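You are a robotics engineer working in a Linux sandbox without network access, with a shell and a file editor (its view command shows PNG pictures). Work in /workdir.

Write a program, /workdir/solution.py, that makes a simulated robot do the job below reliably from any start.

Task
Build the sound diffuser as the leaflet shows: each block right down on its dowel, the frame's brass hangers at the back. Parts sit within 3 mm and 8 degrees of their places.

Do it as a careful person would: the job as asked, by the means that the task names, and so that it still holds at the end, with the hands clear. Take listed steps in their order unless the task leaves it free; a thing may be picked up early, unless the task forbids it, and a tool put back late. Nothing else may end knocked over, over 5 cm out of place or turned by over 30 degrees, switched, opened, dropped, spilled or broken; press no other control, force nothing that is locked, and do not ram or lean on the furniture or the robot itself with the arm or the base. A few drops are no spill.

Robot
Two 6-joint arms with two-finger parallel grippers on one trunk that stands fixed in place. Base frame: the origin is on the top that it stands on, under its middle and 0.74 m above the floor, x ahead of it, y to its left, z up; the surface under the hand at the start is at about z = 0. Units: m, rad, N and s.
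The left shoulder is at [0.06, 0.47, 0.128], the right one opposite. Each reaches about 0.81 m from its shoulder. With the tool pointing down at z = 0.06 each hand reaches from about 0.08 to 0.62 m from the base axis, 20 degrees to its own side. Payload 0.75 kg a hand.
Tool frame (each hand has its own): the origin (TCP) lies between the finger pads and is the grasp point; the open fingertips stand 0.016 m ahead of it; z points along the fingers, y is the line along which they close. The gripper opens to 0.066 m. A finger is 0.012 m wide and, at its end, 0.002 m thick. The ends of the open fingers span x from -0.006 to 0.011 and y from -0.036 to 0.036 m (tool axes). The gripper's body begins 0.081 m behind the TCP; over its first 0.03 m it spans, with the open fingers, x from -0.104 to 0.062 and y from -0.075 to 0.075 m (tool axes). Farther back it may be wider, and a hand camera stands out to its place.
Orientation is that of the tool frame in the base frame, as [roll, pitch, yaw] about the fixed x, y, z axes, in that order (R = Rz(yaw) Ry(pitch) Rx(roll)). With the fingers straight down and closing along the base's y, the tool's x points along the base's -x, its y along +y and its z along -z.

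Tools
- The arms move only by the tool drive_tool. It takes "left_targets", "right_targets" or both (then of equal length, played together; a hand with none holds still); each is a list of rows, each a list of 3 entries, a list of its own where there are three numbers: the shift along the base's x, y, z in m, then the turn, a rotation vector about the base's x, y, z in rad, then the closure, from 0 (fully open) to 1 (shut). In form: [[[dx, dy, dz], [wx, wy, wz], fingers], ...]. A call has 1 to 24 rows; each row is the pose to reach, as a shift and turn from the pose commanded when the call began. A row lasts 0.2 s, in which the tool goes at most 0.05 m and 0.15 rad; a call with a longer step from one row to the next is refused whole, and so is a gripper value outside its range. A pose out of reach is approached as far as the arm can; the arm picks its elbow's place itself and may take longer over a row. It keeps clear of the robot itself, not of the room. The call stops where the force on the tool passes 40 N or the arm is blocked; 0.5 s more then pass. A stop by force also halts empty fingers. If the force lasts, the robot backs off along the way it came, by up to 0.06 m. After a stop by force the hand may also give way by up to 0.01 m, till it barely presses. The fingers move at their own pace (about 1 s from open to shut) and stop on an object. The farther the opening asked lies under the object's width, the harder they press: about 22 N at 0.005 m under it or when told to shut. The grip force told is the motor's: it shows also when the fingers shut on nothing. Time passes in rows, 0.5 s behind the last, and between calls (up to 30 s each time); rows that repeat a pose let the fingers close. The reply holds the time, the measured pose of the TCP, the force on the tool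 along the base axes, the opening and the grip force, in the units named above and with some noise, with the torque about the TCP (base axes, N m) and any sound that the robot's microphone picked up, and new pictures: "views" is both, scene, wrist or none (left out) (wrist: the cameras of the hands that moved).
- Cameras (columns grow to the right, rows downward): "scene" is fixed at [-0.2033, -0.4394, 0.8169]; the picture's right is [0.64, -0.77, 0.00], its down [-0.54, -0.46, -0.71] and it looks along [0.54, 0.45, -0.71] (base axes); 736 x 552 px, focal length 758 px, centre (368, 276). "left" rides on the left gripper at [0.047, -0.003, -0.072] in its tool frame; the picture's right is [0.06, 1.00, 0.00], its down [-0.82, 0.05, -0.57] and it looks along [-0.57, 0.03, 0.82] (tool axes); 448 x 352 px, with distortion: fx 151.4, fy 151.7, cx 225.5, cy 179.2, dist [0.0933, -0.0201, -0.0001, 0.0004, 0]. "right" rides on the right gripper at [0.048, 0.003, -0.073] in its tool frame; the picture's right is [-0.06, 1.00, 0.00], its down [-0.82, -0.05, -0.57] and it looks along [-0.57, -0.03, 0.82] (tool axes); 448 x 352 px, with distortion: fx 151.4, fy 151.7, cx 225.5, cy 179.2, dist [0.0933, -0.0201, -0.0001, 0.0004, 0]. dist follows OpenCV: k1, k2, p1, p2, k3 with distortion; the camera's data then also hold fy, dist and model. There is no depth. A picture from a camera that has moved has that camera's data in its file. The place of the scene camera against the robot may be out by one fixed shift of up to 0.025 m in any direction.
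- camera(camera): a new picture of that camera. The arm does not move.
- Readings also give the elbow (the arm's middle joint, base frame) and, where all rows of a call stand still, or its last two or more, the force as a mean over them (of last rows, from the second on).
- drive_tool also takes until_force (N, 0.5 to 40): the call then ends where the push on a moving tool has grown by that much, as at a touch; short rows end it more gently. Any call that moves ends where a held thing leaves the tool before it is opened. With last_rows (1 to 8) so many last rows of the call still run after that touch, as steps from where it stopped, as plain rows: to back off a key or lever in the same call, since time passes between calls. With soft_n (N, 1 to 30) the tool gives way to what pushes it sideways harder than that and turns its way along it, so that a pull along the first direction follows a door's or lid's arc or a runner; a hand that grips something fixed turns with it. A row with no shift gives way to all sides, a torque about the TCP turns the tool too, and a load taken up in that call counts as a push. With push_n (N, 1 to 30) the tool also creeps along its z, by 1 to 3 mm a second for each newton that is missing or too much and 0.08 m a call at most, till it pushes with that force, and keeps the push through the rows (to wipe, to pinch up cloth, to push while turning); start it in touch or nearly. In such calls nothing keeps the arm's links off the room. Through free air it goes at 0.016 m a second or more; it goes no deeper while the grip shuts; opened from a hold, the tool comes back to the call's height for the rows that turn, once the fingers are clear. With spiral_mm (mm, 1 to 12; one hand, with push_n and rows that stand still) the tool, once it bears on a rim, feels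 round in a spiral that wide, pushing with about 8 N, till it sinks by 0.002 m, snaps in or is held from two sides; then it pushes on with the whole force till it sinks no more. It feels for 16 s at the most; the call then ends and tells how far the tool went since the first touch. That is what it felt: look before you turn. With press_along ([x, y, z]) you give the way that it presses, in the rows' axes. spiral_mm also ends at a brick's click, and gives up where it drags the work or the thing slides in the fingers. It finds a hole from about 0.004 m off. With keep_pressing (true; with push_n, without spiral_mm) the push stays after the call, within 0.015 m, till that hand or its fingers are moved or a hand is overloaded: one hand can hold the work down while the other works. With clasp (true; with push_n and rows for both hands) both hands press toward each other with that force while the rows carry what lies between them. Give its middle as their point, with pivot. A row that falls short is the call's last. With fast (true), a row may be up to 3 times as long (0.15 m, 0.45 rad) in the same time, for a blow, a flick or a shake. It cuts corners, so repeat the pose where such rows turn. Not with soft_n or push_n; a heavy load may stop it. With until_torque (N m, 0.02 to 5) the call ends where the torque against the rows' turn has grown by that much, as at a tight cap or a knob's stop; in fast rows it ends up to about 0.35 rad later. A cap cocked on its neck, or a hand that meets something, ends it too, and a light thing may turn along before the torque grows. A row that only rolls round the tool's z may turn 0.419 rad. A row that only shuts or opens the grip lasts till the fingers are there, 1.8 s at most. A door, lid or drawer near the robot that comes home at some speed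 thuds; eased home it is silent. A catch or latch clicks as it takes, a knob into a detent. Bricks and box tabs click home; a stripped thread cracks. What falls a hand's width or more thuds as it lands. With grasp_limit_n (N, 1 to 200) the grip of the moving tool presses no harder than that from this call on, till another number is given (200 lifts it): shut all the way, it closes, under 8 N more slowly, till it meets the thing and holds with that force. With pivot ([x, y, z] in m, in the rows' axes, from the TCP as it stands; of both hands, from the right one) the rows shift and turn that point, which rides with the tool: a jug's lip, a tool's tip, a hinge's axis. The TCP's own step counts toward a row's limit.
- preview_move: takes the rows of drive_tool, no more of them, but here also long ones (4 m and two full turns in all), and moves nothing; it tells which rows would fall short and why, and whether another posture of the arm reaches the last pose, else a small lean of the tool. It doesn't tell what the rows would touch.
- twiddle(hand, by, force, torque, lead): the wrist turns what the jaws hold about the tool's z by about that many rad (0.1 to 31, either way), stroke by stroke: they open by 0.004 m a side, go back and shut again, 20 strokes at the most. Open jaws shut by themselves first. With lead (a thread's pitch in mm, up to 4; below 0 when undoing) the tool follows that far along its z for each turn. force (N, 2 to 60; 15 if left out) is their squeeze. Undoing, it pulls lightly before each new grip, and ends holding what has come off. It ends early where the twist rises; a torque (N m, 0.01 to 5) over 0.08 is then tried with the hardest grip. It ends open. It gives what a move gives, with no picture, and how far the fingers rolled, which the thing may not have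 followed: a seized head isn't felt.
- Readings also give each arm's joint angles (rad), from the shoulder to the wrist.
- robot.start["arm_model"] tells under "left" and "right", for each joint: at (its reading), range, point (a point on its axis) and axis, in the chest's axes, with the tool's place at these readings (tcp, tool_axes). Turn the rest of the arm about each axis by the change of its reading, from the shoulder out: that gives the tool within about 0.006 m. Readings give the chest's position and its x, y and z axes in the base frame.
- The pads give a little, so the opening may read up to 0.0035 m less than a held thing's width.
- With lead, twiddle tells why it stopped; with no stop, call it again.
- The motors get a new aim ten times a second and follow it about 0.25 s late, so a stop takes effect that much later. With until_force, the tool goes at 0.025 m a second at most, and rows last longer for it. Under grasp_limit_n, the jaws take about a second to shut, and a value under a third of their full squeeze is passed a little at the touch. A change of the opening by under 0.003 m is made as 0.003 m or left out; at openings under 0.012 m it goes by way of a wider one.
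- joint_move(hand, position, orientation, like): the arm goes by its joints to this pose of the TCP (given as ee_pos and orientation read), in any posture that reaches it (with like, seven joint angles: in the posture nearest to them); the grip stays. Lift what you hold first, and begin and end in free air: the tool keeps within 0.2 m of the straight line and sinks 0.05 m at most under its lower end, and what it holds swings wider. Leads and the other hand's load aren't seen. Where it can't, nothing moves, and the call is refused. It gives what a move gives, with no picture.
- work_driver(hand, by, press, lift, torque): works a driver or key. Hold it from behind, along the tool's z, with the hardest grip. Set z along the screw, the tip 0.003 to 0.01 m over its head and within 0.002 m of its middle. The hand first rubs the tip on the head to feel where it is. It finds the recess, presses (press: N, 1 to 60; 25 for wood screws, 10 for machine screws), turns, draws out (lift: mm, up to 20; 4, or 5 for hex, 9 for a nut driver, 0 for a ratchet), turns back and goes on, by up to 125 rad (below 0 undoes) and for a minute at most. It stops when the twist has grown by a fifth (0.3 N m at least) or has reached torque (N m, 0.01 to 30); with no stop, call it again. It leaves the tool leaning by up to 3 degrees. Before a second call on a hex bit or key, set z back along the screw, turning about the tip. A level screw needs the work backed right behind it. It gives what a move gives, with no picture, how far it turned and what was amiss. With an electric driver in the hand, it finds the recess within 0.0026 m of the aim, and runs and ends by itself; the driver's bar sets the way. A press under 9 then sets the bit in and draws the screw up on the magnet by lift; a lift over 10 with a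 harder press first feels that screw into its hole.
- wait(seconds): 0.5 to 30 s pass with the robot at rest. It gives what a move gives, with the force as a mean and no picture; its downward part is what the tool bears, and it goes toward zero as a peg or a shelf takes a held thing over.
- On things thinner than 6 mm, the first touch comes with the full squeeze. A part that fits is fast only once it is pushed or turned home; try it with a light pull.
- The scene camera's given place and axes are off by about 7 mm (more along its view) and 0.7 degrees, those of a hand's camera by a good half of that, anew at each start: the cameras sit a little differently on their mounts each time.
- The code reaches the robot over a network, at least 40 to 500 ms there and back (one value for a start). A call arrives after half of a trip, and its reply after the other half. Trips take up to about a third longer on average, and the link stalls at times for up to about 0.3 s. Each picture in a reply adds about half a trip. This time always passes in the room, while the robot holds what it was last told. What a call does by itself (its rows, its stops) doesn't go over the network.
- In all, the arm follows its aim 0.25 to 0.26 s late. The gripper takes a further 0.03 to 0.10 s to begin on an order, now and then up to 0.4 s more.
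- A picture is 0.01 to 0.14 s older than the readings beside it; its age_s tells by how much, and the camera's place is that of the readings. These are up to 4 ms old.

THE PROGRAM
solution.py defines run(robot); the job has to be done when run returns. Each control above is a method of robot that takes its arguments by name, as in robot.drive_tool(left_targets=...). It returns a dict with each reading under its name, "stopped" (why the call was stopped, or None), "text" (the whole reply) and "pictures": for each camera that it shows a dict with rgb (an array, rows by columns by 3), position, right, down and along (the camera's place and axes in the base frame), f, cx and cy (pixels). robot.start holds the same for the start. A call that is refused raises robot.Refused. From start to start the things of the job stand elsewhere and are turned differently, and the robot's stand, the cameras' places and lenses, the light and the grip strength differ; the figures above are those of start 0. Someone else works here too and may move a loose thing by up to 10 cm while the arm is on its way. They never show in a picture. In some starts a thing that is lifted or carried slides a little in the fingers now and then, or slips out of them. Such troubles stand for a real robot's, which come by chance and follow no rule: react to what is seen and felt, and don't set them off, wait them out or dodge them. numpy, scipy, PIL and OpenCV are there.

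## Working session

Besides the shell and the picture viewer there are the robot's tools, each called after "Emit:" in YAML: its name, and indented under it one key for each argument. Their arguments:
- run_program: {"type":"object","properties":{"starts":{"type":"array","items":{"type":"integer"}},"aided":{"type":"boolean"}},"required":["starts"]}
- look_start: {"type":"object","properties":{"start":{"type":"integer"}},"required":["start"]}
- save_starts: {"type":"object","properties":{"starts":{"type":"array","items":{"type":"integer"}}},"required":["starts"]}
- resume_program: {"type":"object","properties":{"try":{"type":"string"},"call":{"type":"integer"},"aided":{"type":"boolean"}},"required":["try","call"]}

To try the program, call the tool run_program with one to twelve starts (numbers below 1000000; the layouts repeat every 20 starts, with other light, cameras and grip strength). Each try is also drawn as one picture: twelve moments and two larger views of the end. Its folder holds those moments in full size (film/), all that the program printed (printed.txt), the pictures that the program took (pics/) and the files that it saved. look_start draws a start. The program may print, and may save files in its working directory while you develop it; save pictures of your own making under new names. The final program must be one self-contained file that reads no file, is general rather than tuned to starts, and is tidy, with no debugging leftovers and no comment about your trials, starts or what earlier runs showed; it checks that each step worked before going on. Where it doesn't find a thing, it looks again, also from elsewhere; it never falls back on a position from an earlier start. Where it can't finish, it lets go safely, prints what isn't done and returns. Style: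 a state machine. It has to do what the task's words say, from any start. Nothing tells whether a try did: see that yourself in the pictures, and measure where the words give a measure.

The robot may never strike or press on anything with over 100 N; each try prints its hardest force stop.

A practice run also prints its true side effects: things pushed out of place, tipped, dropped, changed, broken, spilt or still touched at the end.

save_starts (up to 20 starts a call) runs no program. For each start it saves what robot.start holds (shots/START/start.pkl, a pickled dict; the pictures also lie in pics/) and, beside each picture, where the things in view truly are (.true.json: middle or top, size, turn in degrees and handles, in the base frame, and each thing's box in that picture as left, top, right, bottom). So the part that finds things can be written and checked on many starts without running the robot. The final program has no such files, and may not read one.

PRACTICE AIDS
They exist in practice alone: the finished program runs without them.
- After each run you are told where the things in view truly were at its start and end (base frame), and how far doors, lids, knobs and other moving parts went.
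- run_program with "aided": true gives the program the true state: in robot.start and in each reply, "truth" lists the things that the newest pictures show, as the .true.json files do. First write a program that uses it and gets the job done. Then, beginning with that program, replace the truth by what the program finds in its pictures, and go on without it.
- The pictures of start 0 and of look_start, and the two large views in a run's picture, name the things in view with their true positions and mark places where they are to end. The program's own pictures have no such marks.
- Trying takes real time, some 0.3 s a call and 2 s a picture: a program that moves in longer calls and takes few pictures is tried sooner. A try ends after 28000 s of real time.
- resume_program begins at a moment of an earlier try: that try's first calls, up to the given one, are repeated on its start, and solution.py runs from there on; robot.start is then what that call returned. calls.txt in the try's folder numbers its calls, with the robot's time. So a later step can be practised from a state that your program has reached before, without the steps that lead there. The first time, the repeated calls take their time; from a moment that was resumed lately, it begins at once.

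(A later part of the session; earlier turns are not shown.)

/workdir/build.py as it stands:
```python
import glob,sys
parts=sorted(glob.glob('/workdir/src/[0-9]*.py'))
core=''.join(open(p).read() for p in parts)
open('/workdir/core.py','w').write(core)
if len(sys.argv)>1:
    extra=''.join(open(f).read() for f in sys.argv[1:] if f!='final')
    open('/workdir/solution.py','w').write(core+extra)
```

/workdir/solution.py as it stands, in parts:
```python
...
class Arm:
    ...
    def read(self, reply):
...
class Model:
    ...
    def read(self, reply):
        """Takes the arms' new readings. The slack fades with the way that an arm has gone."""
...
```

Emit:
run_program:
  starts: [2100,2103,2107,2114]
  aided: true

```text
start 2100: the program ran to its end; ended at 687 s after 312 calls; force stops 0; side effects: none; picture: runs/036_start2100/film.png
truly, at the start (base frame, m): diffuser frame middle [0.303, 0.054, 0.016], turned -92.0 degrees; extra long block middle [0.388, 0.423, 0.057], turned -83.0 degrees; extra long block middle [0.399, -0.151, 0.057], turned -95.0 degrees; extra long block middle [0.395, 0.354, 0.057], turned -81.0 degrees; long block middle [0.402, -0.22, 0.044], turned -95.0 degrees; long block middle [0.401, 0.283, 0.044], turned -89.0 degrees; extra long block middle [0.401, -0.288, 0.057], turned -92.0 degrees; medium block middle [0.318, 0.414, 0.032], turned -87.0 degrees; long block middle [0.331, -0.15, 0.044], turned -93.0 degrees; long block middle [0.324, 0.343, 0.044], turned -90.0 degrees; medium block middle [0.329, -0.222, 0.032], turned -95.0 degrees; medium block middle [0.333, 0.274, 0.032], turned -80.0 degrees; medium block middle [0.33, -0.29, 0.032], turned -87.0 degrees; medium block middle [0.246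, 0.405, 0.032], turned -88.0 degrees; short block middle [0.253, 0.337, 0.019], turned -80.0 degrees; short block middle [0.261, -0.22, 0.019], turned -96.0 degrees
truly, at the end (base frame, m): diffuser frame middle [0.303, 0.054, 0.016], turned -92.0 degrees; extra long block middle [0.333, 0.151, 0.068], turned -92.0 degrees; extra long block middle [0.328, -0.005, 0.068], turned -92.0 degrees; extra long block middle [0.253, 0.115, 0.068], turned -92.0 degrees; long block middle [0.25, 0.037, 0.055], turned -92.0 degrees; long block middle [0.33, 0.073, 0.055], turned -92.0 degrees; extra long block middle [0.291, 0.075, 0.068], turned -1.0 degrees; medium block middle [0.331, 0.112, 0.043], turned 178.0 degrees; long block middle [0.287, -0.043, 0.055], turned -92.0 degrees; long block middle [0.292, 0.114, 0.055], turned -91.0 degrees; medium block middle [0.327, -0.045, 0.043], turned -92.0 degrees; medium block middle [0.29, 0.035, 0.043], turned 178.0 degrees; medium block middle [0.249, -0.003, 0.043], turned -1.0 degrees; medium block middle [0.254, 0.154, 0.043], turned -92.0 degrees; short block middle [0.289, -0.004, 0.03], turned -2.0 degrees; short block middle [0.294, 0.152, 0.03], turned 178.0 degrees
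Setback: the frame is not where it was
Setback: the frame is not where it was
Setback: the frame is not where it was
Setback: the frame is not where it was
Setback: the frame is not where it was
The diffuser is built.
seated 18 calls 312

start 2103: the program ran to its end; ended at 763 s after 331 calls; force stops 0; side effects: none; picture: runs/036_start2103/film.png
truly, at the start (base frame, m): diffuser frame middle [0.327, 0.118, 0.016], turned -82.0 degrees; extra long block middle [0.402, 0.461, 0.057], turned -89.0 degrees; extra long block middle [0.4, -0.105, 0.057], turned -98.0 degrees; extra long block middle [0.401, 0.392, 0.057], turned -87.0 degrees; long block middle [0.399, -0.175, 0.044], turned -98.0 degrees; long block middle [0.399, 0.32, 0.044], turned -95.0 degrees; extra long block middle [0.41, -0.252, 0.057], turned 167.0 degrees; medium block middle [0.331, 0.46, 0.032], turned -93.0 degrees; long block middle [0.332, -0.101, 0.044], turned -95.0 degrees; long block middle [0.33, 0.389, 0.044], turned -96.0 degrees; medium block middle [0.326, -0.173, 0.032], turned -98.0 degrees; medium block middle [0.331, 0.319, 0.032], turned -86.0 degrees; medium block middle [0.324, -0.242, 0.032], turned -90.0 degrees; medium block middle [0.258, 0.458, 0.032], turned -94.0 degrees; short block middle [0.262, -0.098, 0.019], turned -94.0 degrees; short block middle [0.259, -0.168, 0.019], turned -98.0 degrees
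truly, at the end (base frame, m): diffuser frame middle [0.327, 0.118, 0.016], turned -82.0 degrees; extra long block middle [0.267, 0.169, 0.068], turned -82.0 degrees; extra long block middle [0.361, 0.064, 0.068], turned -82.0 degrees; extra long block middle [0.338, 0.218, 0.068], turned -172.0 degrees; long block middle [0.278, 0.091, 0.055], turned -82.0 degrees; long block middle [0.35, 0.141, 0.055], turned -82.0 degrees; extra long block middle [0.311, 0.135, 0.068], turned -81.0 degrees; medium block middle [0.317, 0.097, 0.043], turned -172.0 degrees; long block middle [0.328, 0.019, 0.055], turned -81.0 degrees; long block middle [0.306, 0.175, 0.055], turned -81.0 degrees; medium block middle [0.283, 0.052, 0.043], turned -81.0 degrees; medium block middle [0.344, 0.18, 0.043], turned -172.0 degrees; medium block middle [0.367, 0.025, 0.043], turned 8.0 degrees; medium block middle [0.261, 0.208, 0.043], turned -82.0 degrees; short block middle [0.272, 0.13, 0.03], turned 9.0 degrees; short block middle [0.299, 0.213, 0.03], turned -172.0 degrees
Setback: the frame is not where it was
Setback: the frame is not where it was
Setback: the frame is not where it was
Setback: the frame is not where it was
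Setback: the frame is not where it was
The diffuser is built.
seated 18 calls 331

start 2107: the program ran to its end; ended at 777 s after 324 calls; force stops 0; side effects: none; picture: runs/036_start2107/film.png
truly, at the start (base frame, m): diffuser frame middle [0.328, 0.106, 0.016], turned -87.0 degrees; extra long block middle [0.392, 0.451, 0.057], turned -87.0 degrees; extra long block middle [0.399, -0.1, 0.057], turned -95.0 degrees; extra long block middle [0.394, 0.382, 0.057], turned -85.0 degrees; long block middle [0.402, -0.17, 0.044], turned -95.0 degrees; long block middle [0.395, 0.31, 0.044], turned -93.0 degrees; extra long block middle [0.389, -0.25, 0.057], turned -112.0 degrees; medium block middle [0.336, 0.448, 0.032], turned 92.0 degrees; long block middle [0.331, -0.099, 0.044], turned -93.0 degrees; long block middle [0.323, 0.376, 0.044], turned -94.0 degrees; medium block middle [0.329, -0.172, 0.032], turned -95.0 degrees; medium block middle [0.327, 0.307, 0.032], turned -84.0 degrees; medium block middle [0.325, -0.252, 0.032], turned 176.0 degrees; medium block middle [0.249, 0.443, 0.032], turned -92.0 degrees; short block middle [0.261, -0.1, 0.019], turned -91.0 degrees; short block middle [0.252, 0.375, 0.019], turned -84.0 degrees
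truly, at the end (base frame, m): diffuser frame middle [0.328, 0.106, 0.016], turned -87.0 degrees; extra long block middle [0.349, 0.206, 0.068], turned -86.0 degrees; extra long block middle [0.314, 0.125, 0.068], turned -87.0 degrees; extra long block middle [0.273, 0.162, 0.068], turned -84.0 degrees; long block middle [0.277, 0.084, 0.055], turned -87.0 degrees; long block middle [0.353, 0.128, 0.055], turned -86.0 degrees; extra long block middle [0.358, 0.05, 0.068], turned -87.0 degrees; medium block middle [0.317, 0.086, 0.043], turned 3.0 degrees; long block middle [0.321, 0.008, 0.055], turned -87.0 degrees; long block middle [0.312, 0.165, 0.055], turned -87.0 degrees; medium block middle [0.28, 0.045, 0.043], turned 4.0 degrees; medium block middle [0.351, 0.167, 0.043], turned -177.0 degrees; medium block middle [0.36, 0.01, 0.043], turned -87.0 degrees; medium block middle [0.271, 0.202, 0.043], turned -87.0 degrees; short block middle [0.319, 0.047, 0.03], turned 4.0 degrees; short block middle [0.31, 0.204, 0.03], turned -176.0 degrees
Setback: the frame is not where it was
Setback: the frame is not where it was
Setback: the frame is not where it was
Setback: the frame is not where it was
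Setback: the frame is not where it was
The diffuser is built.
seated 18 calls 324

start 2114: the program ran to its end; ended at 680 s after 316 calls; force stops 0; side effects: none; picture: runs/036_start2114/film.png
truly, at the start (base frame, m): diffuser frame middle [0.28, 0.06, 0.016], turned -90.0 degrees; extra long block middle [0.348, 0.405, 0.057], turned -87.0 degrees; extra long block middle [0.352, -0.142, 0.057], turned -99.0 degrees; extra long block middle [0.35, 0.336, 0.057], turned -85.0 degrees; long block middle [0.35, -0.211, 0.044], turned -99.0 degrees; long block middle [0.351, 0.265, 0.044], turned -92.0 degrees; extra long block middle [0.346, -0.28, 0.057], turned -95.0 degrees; medium block middle [0.277, 0.401, 0.032], turned -91.0 degrees; long block middle [0.283, -0.137, 0.044], turned -96.0 degrees; long block middle [0.279, 0.33, 0.044], turned -94.0 degrees; medium block middle [0.277, -0.209, 0.032], turned -99.0 degrees; medium block middle [0.283, 0.261, 0.032], turned -84.0 degrees; medium block middle [0.275, -0.278, 0.032], turned -90.0 degrees; medium block middle [0.205, 0.397, 0.032], turned -92.0 degrees; short block middle [0.214, -0.134, 0.019], turned -95.0 degrees; short block middle [0.208, 0.329, 0.019], turned -84.0 degrees
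truly, at the end (base frame, m): diffuser frame middle [0.28, 0.06, 0.016], turned -90.0 degrees; extra long block middle [0.307, 0.158, 0.068], turned -180.0 degrees; extra long block middle [0.267, 0.08, 0.068], turned -90.0 degrees; extra long block middle [0.228, 0.119, 0.068], turned -89.0 degrees; long block middle [0.228, 0.04, 0.055], turned -91.0 degrees; long block middle [0.307, 0.08, 0.055], turned -90.0 degrees; extra long block middle [0.306, 0.001, 0.068], turned 0.0 degrees; medium block middle [0.306, 0.119, 0.043], turned 180.0 degrees; long block middle [0.267, -0.038, 0.055], turned -90.0 degrees; long block middle [0.267, 0.119, 0.055], turned -90.0 degrees; medium block middle [0.228, 0.001, 0.043], turned -90.0 degrees; medium block middle [0.267, 0.04, 0.043], turned -180.0 degrees; medium block middle [0.306, -0.038, 0.043], turned 0.0 degrees; medium block middle [0.228, 0.158, 0.043], turned -90.0 degrees; short block middle [0.307, 0.041, 0.03], turned 0.0 degrees; short block middle [0.267, 0.158, 0.03], turned 180.0 degrees
Setback: the frame is not where it was
Setback: the frame is not where it was
Setback: the frame is not where it was
Setback: the frame is not where it was
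Setback: the frame is not where it was
The diffuser is built.
seated 18 calls 316
```

```bash
cd /workdir && python3 build.py dev.py cfg0.py; rm -rf runs/00[1-9]_* runs/01*
```

```text
(no output)
```

Emit:
run_program:
  starts: [31400,31421,31442,31463,31484,31506,31530,31548,31570,31586,31613,31636]
  aided: true

```text
start 31400: the program ran to its end; ended at 737 s after 316 calls; force stops 0; side effects: none; picture: runs/037_start31400/film.png
truly, at the start (base frame, m): diffuser frame middle [0.303, 0.055, 0.016], turned -92.0 degrees; extra long block middle [0.388, 0.423, 0.057], turned -83.0 degrees; extra long block middle [0.399, -0.15, 0.057], turned -95.0 degrees; extra long block middle [0.394, 0.354, 0.057], turned -81.0 degrees; long block middle [0.402, -0.22, 0.044], turned -95.0 degrees; long block middle [0.401, 0.283, 0.044], turned -89.0 degrees; extra long block middle [0.401, -0.288, 0.057], turned -92.0 degrees; medium block middle [0.318, 0.414, 0.032], turned -87.0 degrees; long block middle [0.331, -0.149, 0.044], turned -93.0 degrees; long block middle [0.324, 0.343, 0.044], turned -90.0 degrees; medium block middle [0.329, -0.222, 0.032], turned -95.0 degrees; medium block middle [0.332, 0.275, 0.032], turned -80.0 degrees; medium block middle [0.33, -0.29, 0.032], turned -87.0 degrees; medium block middle [0.246, 0.405, 0.032], turned -88.0 degrees; short block middle [0.261, -0.15, 0.019], turned -91.0 degrees; short block middle [0.253, 0.337, 0.019], turned -80.0 degrees
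truly, at the end (base frame, m): diffuser frame middle [0.303, 0.055, 0.016], turned -92.0 degrees; extra long block middle [0.333, 0.152, 0.068], turned -92.0 degrees; extra long block middle [0.327, -0.005, 0.068], turned -92.0 degrees; extra long block middle [0.253, 0.115, 0.068], turned -91.0 degrees; long block middle [0.251, 0.037, 0.055], turned -92.0 degrees; long block middle [0.33, 0.073, 0.055], turned -91.0 degrees; extra long block middle [0.291, 0.075, 0.068], turned -2.0 degrees; medium block middle [0.332, 0.113, 0.043], turned 178.0 degrees; long block middle [0.287, -0.043, 0.055], turned -91.0 degrees; long block middle [0.292, 0.114, 0.055], turned -92.0 degrees; medium block middle [0.327, -0.044, 0.043], turned -91.0 degrees; medium block middle [0.29, 0.035, 0.043], turned 178.0 degrees; medium block middle [0.25, -0.003, 0.043], turned -2.0 degrees; medium block middle [0.254, 0.154, 0.043], turned -92.0 degrees; short block middle [0.289, -0.004, 0.03], turned -2.0 degrees; short block middle [0.293, 0.153, 0.03], turned 178.0 degrees
The diffuser is built.
seated 18 calls 316

start 31421: the program ran to its end; ended at 677 s after 324 calls; force stops 0; side effects: none; picture: runs/037_start31421/film.png
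truly, at the start (base frame, m): diffuser frame middle [0.313, 0.093, 0.016], turned -88.0 degrees; extra long block middle [0.391, 0.449, 0.057], turned -86.0 degrees; extra long block middle [0.416, -0.098, 0.057], turned 78.0 degrees; extra long block middle [0.393, 0.38, 0.057], turned -85.0 degrees; long block middle [0.402, -0.17, 0.044], turned -95.0 degrees; long block middle [0.395, 0.308, 0.044], turned -92.0 degrees; extra long block middle [0.401, -0.238, 0.057], turned -92.0 degrees; medium block middle [0.32, 0.444, 0.032], turned -90.0 degrees; long block middle [0.331, -0.1, 0.044], turned -93.0 degrees; long block middle [0.322, 0.373, 0.044], turned -93.0 degrees; medium block middle [0.329, -0.172, 0.032], turned -95.0 degrees; medium block middle [0.327, 0.304, 0.032], turned -83.0 degrees; medium block middle [0.33, -0.24, 0.032], turned -87.0 degrees; medium block middle [0.248, 0.439, 0.032], turned -91.0 degrees; short block middle [0.261, -0.1, 0.019], turned -91.0 degrees; short block middle [0.251, 0.371, 0.019], turned -83.0 degrees
truly, at the end (base frame, m): diffuser frame middle [0.313, 0.093, 0.016], turned -88.0 degrees; extra long block middle [0.337, 0.191, 0.068], turned -89.0 degrees; extra long block middle [0.3, 0.112, 0.068], turned 92.0 degrees; extra long block middle [0.26, 0.15, 0.068], turned -89.0 degrees; long block middle [0.262, 0.072, 0.055], turned -88.0 degrees; long block middle [0.339, 0.113, 0.055], turned -89.0 degrees; extra long block middle [0.341, 0.035, 0.068], turned 1.0 degrees; medium block middle [0.338, 0.152, 0.043], turned -178.0 degrees; long block middle [0.303, -0.005, 0.055], turned -178.0 degrees; long block middle [0.299, 0.151, 0.055], turned -89.0 degrees; medium block middle [0.342, -0.005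, 0.043], turned 1.0 degrees; medium block middle [0.301, 0.072, 0.043], turned -179.0 degrees; medium block middle [0.263, 0.032, 0.043], turned 2.0 degrees; medium block middle [0.259, 0.19, 0.043], turned -179.0 degrees; short block middle [0.302, 0.034, 0.03], turned 1.0 degrees; short block middle [0.298, 0.19, 0.03], turned -178.0 degrees
Setback: the right arm was stopped: stopped in row 4 (right hand): the held thing left the tool; the commanded pose is now the measured one
The diffuser is built.
seated 18 calls 324

start 31442: the program ran to its end; ended at 762 s after 306 calls; force stops 0; side effects: none; picture: runs/037_start31442/film.png
truly, at the start (base frame, m): diffuser frame middle [0.307, 0.109, 0.016], turned -83.0 degrees; extra long block middle [0.398, 0.457, 0.057], turned -90.0 degrees; extra long block middle [0.41, -0.082, 0.057], turned -84.0 degrees; extra long block middle [0.397, 0.388, 0.057], turned -88.0 degrees; long block middle [0.401, -0.164, 0.044], turned -93.0 degrees; long block middle [0.394, 0.317, 0.044], turned -96.0 degrees; extra long block middle [0.412, -0.246, 0.057], turned -23.0 degrees; medium block middle [0.328, 0.457, 0.032], turned -94.0 degrees; long block middle [0.327, -0.096, 0.044], turned -90.0 degrees; long block middle [0.325, 0.386, 0.044], turned -97.0 degrees; medium block middle [0.328, -0.169, 0.032], turned -93.0 degrees; medium block middle [0.325, 0.317, 0.032], turned -87.0 degrees; medium block middle [0.332, -0.237, 0.032], turned -85.0 degrees; medium block middle [0.255, 0.457, 0.032], turned -95.0 degrees; short block middle [0.257, -0.099, 0.019], turned -89.0 degrees; short block middle [0.254, 0.389, 0.019], turned -87.0 degrees
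truly, at the end (base frame, m): diffuser frame middle [0.307, 0.108, 0.016], turned -83.0 degrees; extra long block middle [0.248, 0.16, 0.068], turned -83.0 degrees; extra long block middle [0.34, 0.053, 0.068], turned -83.0 degrees; extra long block middle [0.321, 0.208, 0.068], turned -83.0 degrees; long block middle [0.258, 0.083, 0.055], turned 7.0 degrees; long block middle [0.331, 0.131, 0.055], turned -82.0 degrees; extra long block middle [0.292, 0.126, 0.068], turned 7.0 degrees; medium block middle [0.297, 0.087, 0.043], turned -173.0 degrees; long block middle [0.307, 0.01, 0.055], turned -172.0 degrees; long block middle [0.287, 0.165, 0.055], turned -83.0 degrees; medium block middle [0.346, 0.014, 0.043], turned -83.0 degrees; medium block middle [0.326, 0.17, 0.043], turned -173.0 degrees; medium block middle [0.263, 0.043, 0.043], turned 7.0 degrees; medium block middle [0.244, 0.199, 0.043], turned -83.0 degrees; short block middle [0.268, 0.005, 0.03], turned 7.0 degrees; short block middle [0.283, 0.204, 0.03], turned -173.0 degrees
The diffuser is built.
seated 18 calls 306

start 31463: the program ran to its end; ended at 876 s after 374 calls; force stops 0; side effects: none; picture: runs/037_start31463/film.png
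truly, at the start (base frame, m): diffuser frame middle [0.327, 0.118, 0.016], turned -82.0 degrees; extra long block middle [0.402, 0.461, 0.057], turned -89.0 degrees; extra long block middle [0.4, -0.105, 0.057], turned -98.0 degrees; extra long block middle [0.401, 0.392, 0.057], turned -87.0 degrees; long block middle [0.399, -0.175, 0.044], turned -98.0 degrees; long block middle [0.399, 0.32, 0.044], turned -95.0 degrees; extra long block middle [0.41, -0.252, 0.057], turned 167.0 degrees; medium block middle [0.331, 0.46, 0.032], turned -93.0 degrees; long block middle [0.332, -0.101, 0.044], turned -95.0 degrees; long block middle [0.33, 0.389, 0.044], turned -96.0 degrees; medium block middle [0.326, -0.173, 0.032], turned -98.0 degrees; medium block middle [0.331, 0.319, 0.032], turned -86.0 degrees; medium block middle [0.324, -0.242, 0.032], turned -90.0 degrees; medium block middle [0.258, 0.458, 0.032], turned -94.0 degrees; short block middle [0.262, -0.098, 0.019], turned -94.0 degrees; short block middle [0.259, -0.168, 0.019], turned -98.0 degrees
truly, at the end (base frame, m): diffuser frame middle [0.327, 0.118, 0.016], turned -82.0 degrees; extra long block middle [0.267, 0.169, 0.068], turned -83.0 degrees; extra long block middle [0.361, 0.064, 0.068], turned -82.0 degrees; extra long block middle [0.339, 0.219, 0.068], turned -82.0 degrees; long block middle [0.278, 0.092, 0.055], turned -82.0 degrees; long block middle [0.35, 0.141, 0.055], turned -82.0 degrees; extra long block middle [0.311, 0.135, 0.068], turned -82.0 degrees; medium block middle [0.344, 0.18, 0.043], turned -172.0 degrees; long block middle [0.328, 0.02, 0.055], turned -81.0 degrees; long block middle [0.305, 0.175, 0.055], turned -82.0 degrees; medium block middle [0.283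, 0.052, 0.043], turned -81.0 degrees; medium block middle [0.261, 0.207, 0.043], turned -82.0 degrees; medium block middle [0.367, 0.025, 0.043], turned 8.0 degrees; medium block middle [0.317, 0.097, 0.043], turned -81.0 degrees; short block middle [0.272, 0.13, 0.03], turned 8.0 degrees; short block middle [0.299, 0.214, 0.03], turned -172.0 degrees
Setback: the left arm was stopped: stopped in row 6 (left hand): the held thing left the tool; the commanded pose is now the measured one
The diffuser is built.
seated 18 calls 374

start 31484: the program ran to its end; ended at 675 s after 306 calls; force stops 0; side effects: none; picture: runs/037_start31484/film.png
truly, at the start (base frame, m): diffuser frame middle [0.316, 0.09, 0.016], turned -89.0 degrees; extra long block middle [0.386, 0.456, 0.057], turned -84.0 degrees; extra long block middle [0.399, -0.101, 0.057], turned -95.0 degrees; extra long block middle [0.391, 0.387, 0.057], turned -82.0 degrees; long block middle [0.402, -0.17, 0.044], turned -95.0 degrees; long block middle [0.396, 0.316, 0.044], turned -90.0 degrees; extra long block middle [0.401, -0.238, 0.057], turned -92.0 degrees; medium block middle [0.316, 0.449, 0.032], turned -88.0 degrees; long block middle [0.331, -0.1, 0.044], turned -93.0 degrees; long block middle [0.32, 0.378, 0.044], turned -91.0 degrees; medium block middle [0.329, -0.172, 0.032], turned -95.0 degrees; medium block middle [0.327, 0.309, 0.032], turned -81.0 degrees; medium block middle [0.33, -0.24, 0.032], turned -87.0 degrees; medium block middle [0.243, 0.441, 0.032], turned -89.0 degrees; short block middle [0.261, -0.1, 0.019], turned -91.0 degrees; short block middle [0.25, 0.373, 0.019], turned -81.0 degrees
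truly, at the end (base frame, m): diffuser frame middle [0.316, 0.09, 0.016], turned -89.0 degrees; extra long block middle [0.341, 0.188, 0.068], turned -90.0 degrees; extra long block middle [0.343, 0.031, 0.068], turned -89.0 degrees; extra long block middle [0.263, 0.148, 0.068], turned -89.0 degrees; long block middle [0.264, 0.07, 0.055], turned -89.0 degrees; long block middle [0.342, 0.11, 0.055], turned -89.0 degrees; extra long block middle [0.303, 0.109, 0.068], turned 0.0 degrees; medium block middle [0.342, 0.148, 0.043], turned -179.0 degrees; long block middle [0.304, -0.008, 0.055], turned -89.0 degrees; long block middle [0.302, 0.149, 0.055], turned -90.0 degrees; medium block middle [0.344, -0.008, 0.043], turned 1.0 degrees; medium block middle [0.303, 0.07, 0.043], turned -179.0 degrees; medium block middle [0.265, 0.03, 0.043], turned 1.0 degrees; medium block middle [0.263, 0.187, 0.043], turned -90.0 degrees; short block middle [0.343, 0.07, 0.03], turned 1.0 degrees; short block middle [0.302, 0.187, 0.03], turned -179.0 degrees
The diffuser is built.
seated 18 calls 306

start 31506: the program ran to its end; ended at 647 s after 298 calls; force stops 0; side effects: none; picture: runs/037_start31506/film.png
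truly, at the start (base frame, m): diffuser frame middle [0.201, 0.014, 0.016], turned -84.0 degrees; extra long block middle [0.294, 0.369, 0.057], turned 80.0 degrees; extra long block middle [0.312, -0.198, 0.057], turned 57.0 degrees; extra long block middle [0.301, 0.283, 0.057], turned -89.0 degrees; long block middle [0.302, -0.27, 0.044], turned -95.0 degrees; long block middle [0.297, 0.212, 0.044], turned -97.0 degrees; extra long block middle [0.301, -0.338, 0.057], turned -92.0 degrees; medium block middle [0.234, 0.353, 0.032], turned -95.0 degrees; long block middle [0.231, -0.2, 0.044], turned -93.0 degrees; long block middle [0.23, 0.283, 0.044], turned -98.0 degrees; medium block middle [0.229, -0.272, 0.032], turned -95.0 degrees; medium block middle [0.229, 0.213, 0.032], turned -88.0 degrees; medium block middle [0.23, -0.34, 0.032], turned -87.0 degrees; medium block middle [0.161, 0.355, 0.032], turned -96.0 degrees; short block middle [0.161, -0.2, 0.019], turned -91.0 degrees; short block middle [0.159, 0.286, 0.019], turned -88.0 degrees
truly, at the end (base frame, m): diffuser frame middle [0.201, 0.014, 0.016], turned -84.0 degrees; extra long block middle [0.218, 0.115, 0.068], turned 6.0 degrees; extra long block middle [0.186, 0.033, 0.068], turned 96.0 degrees; extra long block middle [0.144, 0.067, 0.068], turned 96.0 degrees; long block middle [0.152, -0.01, 0.055], turned -84.0 degrees; long block middle [0.226, 0.036, 0.055], turned -84.0 degrees; extra long block middle [0.233, -0.041, 0.068], turned 6.0 degrees; medium block middle [0.191, -0.007, 0.043], turned -174.0 degrees; long block middle [0.199, -0.084, 0.055], turned -84.0 degrees; long block middle [0.183, 0.072, 0.055], turned -84.0 degrees; medium block middle [0.238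, -0.081, 0.043], turned -84.0 degrees; medium block middle [0.222, 0.076, 0.043], turned -84.0 degrees; medium block middle [0.156, -0.05, 0.043], turned 6.0 degrees; medium block middle [0.14, 0.107, 0.043], turned -84.0 degrees; short block middle [0.195, -0.045, 0.03], turned 96.0 degrees; short block middle [0.148, 0.028, 0.03], turned 95.0 degrees
The diffuser is built.
seated 18 calls 298

start 31530: the program ran to its end; ended at 709 s after 326 calls; force stops 0; side effects: none; picture: runs/037_start31530/film.png
truly, at the start (base frame, m): diffuser frame middle [0.288, 0.112, 0.016], turned 97.0 degrees; extra long block middle [0.391, 0.461, 0.057], turned -86.0 degrees; extra long block middle [0.392, -0.095, 0.057], turned -94.0 degrees; extra long block middle [0.394, 0.392, 0.057], turned -84.0 degrees; long block middle [0.396, -0.165, 0.044], turned -94.0 degrees; long block middle [0.397, 0.321, 0.044], turned -91.0 degrees; extra long block middle [0.397, -0.233, 0.057], turned -90.0 degrees; medium block middle [0.321, 0.456, 0.032], turned -90.0 degrees; long block middle [0.323, -0.096, 0.044], turned -91.0 degrees; long block middle [0.323, 0.385, 0.044], turned -92.0 degrees; medium block middle [0.323, -0.168, 0.032], turned -94.0 degrees; medium block middle [0.329, 0.316, 0.032], turned -83.0 degrees; medium block middle [0.326, -0.237, 0.032], turned -86.0 degrees; medium block middle [0.248, 0.45, 0.032], turned -91.0 degrees; short block middle [0.254, -0.098, 0.019], turned -90.0 degrees; short block middle [0.252, 0.382, 0.019], turned -83.0 degrees
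truly, at the end (base frame, m): diffuser frame middle [0.312, 0.117, 0.016], turned -90.0 degrees; extra long block middle [0.339, 0.215, 0.068], turned -90.0 degrees; extra long block middle [0.339, 0.059, 0.068], turned -90.0 degrees; extra long block middle [0.261, 0.176, 0.068], turned -90.0 degrees; long block middle [0.26, 0.098, 0.055], turned -90.0 degrees; long block middle [0.339, 0.137, 0.055], turned -90.0 degrees; extra long block middle [0.299, 0.137, 0.068], turned 0.0 degrees; medium block middle [0.339, 0.176, 0.043], turned -90.0 degrees; long block middle [0.3, 0.02, 0.055], turned -90.0 degrees; long block middle [0.3, 0.177, 0.055], turned -90.0 degrees; medium block middle [0.339, 0.019, 0.043], turned 0.0 degrees; medium block middle [0.299, 0.098, 0.043], turned 180.0 degrees; medium block middle [0.26, 0.059, 0.043], turned 0.0 degrees; medium block middle [0.26, 0.216, 0.043], turned -90.0 degrees; short block middle [0.26, 0.02, 0.03], turned 0.0 degrees; short block middle [0.299, 0.215, 0.03], turned -180.0 degrees
The diffuser is built.
seated 18 calls 326

start 31548: the program ran to its end; ended at 714 s after 313 calls; force stops 0; side effects: none; picture: runs/037_start31548/film.png
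truly, at the start (base frame, m): diffuser frame middle [0.309, 0.109, 0.016], turned -85.0 degrees; extra long block middle [0.391, 0.454, 0.057], turned -87.0 degrees; extra long block middle [0.379, -0.106, 0.057], turned -13.0 degrees; extra long block middle [0.393, 0.385, 0.057], turned -85.0 degrees; long block middle [0.391, -0.185, 0.044], turned -97.0 degrees; long block middle [0.395, 0.314, 0.044], turned -92.0 degrees; extra long block middle [0.389, -0.254, 0.057], turned -93.0 degrees; medium block middle [0.321, 0.45, 0.032], turned -91.0 degrees; long block middle [0.322, -0.113, 0.044], turned -94.0 degrees; long block middle [0.322, 0.379, 0.044], turned -93.0 degrees; medium block middle [0.318, -0.185, 0.032], turned -97.0 degrees; medium block middle [0.326, 0.31, 0.032], turned -84.0 degrees; medium block middle [0.318, -0.254, 0.032], turned -89.0 degrees; medium block middle [0.248, 0.446, 0.032], turned -92.0 degrees; short block middle [0.253, -0.111, 0.019], turned -93.0 degrees; short block middle [0.251, 0.378, 0.019], turned -84.0 degrees
truly, at the end (base frame, m): diffuser frame middle [0.309, 0.109, 0.016], turned -85.0 degrees; extra long block middle [0.327, 0.209, 0.068], turned -174.0 degrees; extra long block middle [0.34, 0.053, 0.068], turned 5.0 degrees; extra long block middle [0.252, 0.164, 0.068], turned -85.0 degrees; long block middle [0.259, 0.086, 0.055], turned -85.0 degrees; long block middle [0.334, 0.131, 0.055], turned -85.0 degrees; extra long block middle [0.294, 0.128, 0.068], turned 5.0 degrees; medium block middle [0.33, 0.17, 0.043], turned -175.0 degrees; long block middle [0.304, 0.011, 0.055], turned -85.0 degrees; long block middle [0.291, 0.167, 0.055], turned -85.0 degrees; medium block middle [0.344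, 0.014, 0.043], turned 95.0 degrees; medium block middle [0.298, 0.088, 0.043], turned -175.0 degrees; medium block middle [0.262, 0.046, 0.043], turned 5.0 degrees; medium block middle [0.249, 0.202, 0.043], turned -85.0 degrees; short block middle [0.337, 0.092, 0.03], turned 5.0 degrees; short block middle [0.288, 0.206, 0.03], turned -175.0 degrees
Setback: another block is not where it was
The diffuser is built.
seated 18 calls 313

start 31570: the program ran to its end; ended at 741 s after 326 calls; force stops 0; side effects: none; picture: runs/037_start31570/film.png
truly, at the start (base frame, m): diffuser frame middle [0.288, 0.112, 0.016], turned 97.0 degrees; extra long block middle [0.391, 0.461, 0.057], turned -86.0 degrees; extra long block middle [0.392, -0.095, 0.057], turned -94.0 degrees; extra long block middle [0.394, 0.392, 0.057], turned -84.0 degrees; long block middle [0.396, -0.165, 0.044], turned -94.0 degrees; long block middle [0.397, 0.321, 0.044], turned -91.0 degrees; extra long block middle [0.397, -0.233, 0.057], turned -90.0 degrees; medium block middle [0.321, 0.456, 0.032], turned -90.0 degrees; long block middle [0.323, -0.096, 0.044], turned -91.0 degrees; long block middle [0.323, 0.385, 0.044], turned -92.0 degrees; medium block middle [0.323, -0.168, 0.032], turned -94.0 degrees; medium block middle [0.329, 0.316, 0.032], turned -83.0 degrees; medium block middle [0.326, -0.237, 0.032], turned -86.0 degrees; medium block middle [0.248, 0.45, 0.032], turned -91.0 degrees; short block middle [0.254, -0.098, 0.019], turned -90.0 degrees; short block middle [0.252, 0.382, 0.019], turned -83.0 degrees
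truly, at the end (base frame, m): diffuser frame middle [0.312, 0.116, 0.016], turned -90.0 degrees; extra long block middle [0.339, 0.214, 0.068], turned -90.0 degrees; extra long block middle [0.339, 0.058, 0.068], turned -90.0 degrees; extra long block middle [0.261, 0.175, 0.068], turned -89.0 degrees; long block middle [0.26, 0.097, 0.055], turned -90.0 degrees; long block middle [0.339, 0.136, 0.055], turned -90.0 degrees; extra long block middle [0.299, 0.135, 0.068], turned 0.0 degrees; medium block middle [0.339, 0.175, 0.043], turned -90.0 degrees; long block middle [0.3, 0.018, 0.055], turned -90.0 degrees; long block middle [0.299, 0.175, 0.055], turned -90.0 degrees; medium block middle [0.339, 0.018, 0.043], turned 0.0 degrees; medium block middle [0.3, 0.096, 0.043], turned -180.0 degrees; medium block middle [0.261, 0.057, 0.043], turned 0.0 degrees; medium block middle [0.26, 0.214, 0.043], turned -89.0 degrees; short block middle [0.261, 0.018, 0.03], turned 0.0 degrees; short block middle [0.3, 0.214, 0.03], turned -180.0 degrees
The diffuser is built.
seated 18 calls 326

start 31586: the program ran to its end; ended at 680 s after 312 calls; force stops 0; side effects: none; picture: runs/037_start31586/film.png
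truly, at the start (base frame, m): diffuser frame middle [0.201, 0.015, 0.016], turned -84.0 degrees; extra long block middle [0.294, 0.369, 0.057], turned 80.0 degrees; extra long block middle [0.312, -0.198, 0.057], turned 57.0 degrees; extra long block middle [0.301, 0.283, 0.057], turned -89.0 degrees; long block middle [0.302, -0.27, 0.044], turned -95.0 degrees; long block middle [0.297, 0.212, 0.044], turned -97.0 degrees; extra long block middle [0.301, -0.338, 0.057], turned -92.0 degrees; medium block middle [0.234, 0.353, 0.032], turned -95.0 degrees; long block middle [0.231, -0.199, 0.044], turned -93.0 degrees; long block middle [0.23, 0.283, 0.044], turned -98.0 degrees; medium block middle [0.229, -0.272, 0.032], turned -95.0 degrees; medium block middle [0.228, 0.213, 0.032], turned -88.0 degrees; medium block middle [0.23, -0.34, 0.032], turned -87.0 degrees; medium block middle [0.161, 0.355, 0.032], turned -96.0 degrees; short block middle [0.161, -0.2, 0.019], turned -91.0 degrees; short block middle [0.159, 0.287, 0.019], turned -88.0 degrees
truly, at the end (base frame, m): diffuser frame middle [0.201, 0.015, 0.016], turned -84.0 degrees; extra long block middle [0.217, 0.115, 0.068], turned 6.0 degrees; extra long block middle [0.186, 0.033, 0.068], turned 97.0 degrees; extra long block middle [0.144, 0.067, 0.068], turned 96.0 degrees; long block middle [0.152, -0.01, 0.055], turned -84.0 degrees; long block middle [0.226, 0.037, 0.055], turned -84.0 degrees; extra long block middle [0.234, -0.041, 0.068], turned 6.0 degrees; medium block middle [0.191, -0.007, 0.043], turned -174.0 degrees; long block middle [0.199, -0.084, 0.055], turned -84.0 degrees; long block middle [0.183, 0.072, 0.055], turned -84.0 degrees; medium block middle [0.238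, -0.081, 0.043], turned -84.0 degrees; medium block middle [0.222, 0.076, 0.043], turned -84.0 degrees; medium block middle [0.156, -0.05, 0.043], turned 6.0 degrees; medium block middle [0.14, 0.107, 0.043], turned -84.0 degrees; short block middle [0.195, -0.045, 0.03], turned 6.0 degrees; short block middle [0.147, 0.029, 0.03], turned 96.0 degrees
Setback: the right arm was stopped: stopped in row 8 (right hand): the held thing left the tool; the commanded pose is now the measured one
The diffuser is built.
seated 18 calls 312

start 31613: the program ran to its end; ended at 715 s after 329 calls; force stops 0; side effects: none; picture: runs/037_start31613/film.png
truly, at the start (base frame, m): diffuser frame middle [0.26, 0.127, 0.016], turned -100.0 degrees; extra long block middle [0.348, 0.478, 0.057], turned -89.0 degrees; extra long block middle [0.347, -0.079, 0.057], turned -94.0 degrees; extra long block middle [0.347, 0.409, 0.057], turned -88.0 degrees; long block middle [0.351, -0.149, 0.044], turned -94.0 degrees; long block middle [0.345, 0.337, 0.044], turned -95.0 degrees; extra long block middle [0.352, -0.217, 0.057], turned -90.0 degrees; medium block middle [0.278, 0.477, 0.032], turned -93.0 degrees; long block middle [0.278, -0.08, 0.044], turned -91.0 degrees; long block middle [0.276, 0.406, 0.044], turned -96.0 degrees; medium block middle [0.278, -0.152, 0.032], turned -94.0 degrees; medium block middle [0.277, 0.336, 0.032], turned -87.0 degrees; medium block middle [0.281, -0.221, 0.032], turned -85.0 degrees; medium block middle [0.205, 0.476, 0.032], turned -94.0 degrees; short block middle [0.208, -0.083, 0.019], turned -90.0 degrees; short block middle [0.205, 0.408, 0.019], turned -86.0 degrees
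truly, at the end (base frame, m): diffuser frame middle [0.261, 0.127, 0.016], turned -100.0 degrees; extra long block middle [0.22, 0.194, 0.068], turned -101.0 degrees; extra long block middle [0.276, 0.064, 0.068], turned -101.0 degrees; extra long block middle [0.304, 0.218, 0.068], turned -100.0 degrees; long block middle [0.206, 0.117, 0.055], turned -100.0 degrees; long block middle [0.29, 0.141, 0.055], turned 80.0 degrees; extra long block middle [0.252, 0.148, 0.068], turned 169.0 degrees; medium block middle [0.297, 0.18, 0.043], turned -100.0 degrees; long block middle [0.23, 0.033, 0.055], turned -10.0 degrees; long block middle [0.259, 0.187, 0.055], turned -100.0 degrees; medium block middle [0.268, 0.025, 0.043], turned -11.0 degrees; medium block middle [0.244, 0.11, 0.043], turned 169.0 degrees; medium block middle [0.199, 0.078, 0.043], turned -10.0 degrees; medium block middle [0.227, 0.233, 0.043], turned -101.0 degrees; short block middle [0.192, 0.04, 0.03], turned -11.0 degrees; short block middle [0.266, 0.225, 0.03], turned 169.0 degrees
Setback: the right arm was stopped: stopped in row 5 (right hand): the held thing left the tool; the commanded pose is now the measured one
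Setback: the right arm was stopped: stopped in row 4 (right hand): the held thing left the tool; the commanded pose is now the measured one
The diffuser is built.
seated 18 calls 329

start 31636: the program ran to its end; ended at 697 s after 307 calls; force stops 0; side effects: none; picture: runs/037_start31636/film.png
truly, at the start (base frame, m): diffuser frame middle [0.261, 0.051, 0.016], turned -85.0 degrees; extra long block middle [0.334, 0.396, 0.057], turned -88.0 degrees; extra long block middle [0.349, -0.151, 0.057], turned -95.0 degrees; extra long block middle [0.335, 0.327, 0.057], turned -86.0 degrees; long block middle [0.352, -0.22, 0.044], turned -95.0 degrees; long block middle [0.335, 0.256, 0.044], turned -94.0 degrees; extra long block middle [0.34, -0.283, 0.057], turned -52.0 degrees; medium block middle [0.264, 0.393, 0.032], turned -92.0 degrees; long block middle [0.273, -0.139, 0.044], turned 14.0 degrees; long block middle [0.264, 0.322, 0.044], turned -95.0 degrees; medium block middle [0.279, -0.222, 0.032], turned -95.0 degrees; medium block middle [0.257, 0.241, 0.032], turned -129.0 degrees; medium block middle [0.28, -0.29, 0.032], turned -87.0 degrees; medium block middle [0.191, 0.39, 0.032], turned -93.0 degrees; short block middle [0.211, -0.15, 0.019], turned -91.0 degrees; short block middle [0.193, 0.322, 0.019], turned -85.0 degrees
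truly, at the end (base frame, m): diffuser frame middle [0.261, 0.051, 0.016], turned -85.0 degrees; extra long block middle [0.279, 0.151, 0.068], turned -175.0 degrees; extra long block middle [0.247, 0.07, 0.068], turned -85.0 degrees; extra long block middle [0.204, 0.105, 0.068], turned -85.0 degrees; long block middle [0.212, 0.027, 0.055], turned -84.0 degrees; long block middle [0.286, 0.073, 0.055], turned -85.0 degrees; extra long block middle [0.293, -0.005, 0.068], turned 5.0 degrees; medium block middle [0.25, 0.03, 0.043], turned -175.0 degrees; long block middle [0.257, -0.047, 0.055], turned 6.0 degrees; long block middle [0.243, 0.109, 0.055], turned -85.0 degrees; medium block middle [0.297, -0.044, 0.043], turned 5.0 degrees; medium block middle [0.282, 0.112, 0.043], turned 95.0 degrees; medium block middle [0.215, -0.012, 0.043], turned 6.0 degrees; medium block middle [0.201, 0.144, 0.043], turned -85.0 degrees; short block middle [0.29, 0.035, 0.03], turned 5.0 degrees; short block middle [0.24, 0.147, 0.03], turned -174.0 degrees
Setback: the left arm was stopped: stopped in row 4 (left hand): the held thing left the tool; the commanded pose is now the measured one
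The diffuser is built.
seated 18 calls 307
```

```bash
cd /workdir && python3 build.py final && wc -l solution.py && awk 'length>120' solution.py | head && python3 -c "import ast,sys; ast.parse(open('solution.py').read()); print('ok')" && cat build.py && grep -n "truth\|open(\|print(" solution.py
```

```text
2314 solution.py
ok
import glob,sys
parts=sorted(glob.glob('/workdir/src/[0-9]*.py'))
core=''.join(open(p).read() for p in parts)
open('/workdir/core.py','w').write(core)
if len(sys.argv)>1:
    extra=''.join(open(f).read() for f in sys.argv[1:] if f!='final')
    open('/workdir/solution.py','w').write(core+extra)
1785:                print("Setback:", trouble)
2306:            print("Not done: the frame does not lie with its hangers at the back.")
2309:                print("Not done: %d of the %s blocks." % (len(self.open_cells(kind)), name))
2310:        print("The diffuser is built." if self.inspected else "The diffuser has not passed the last look.")
```

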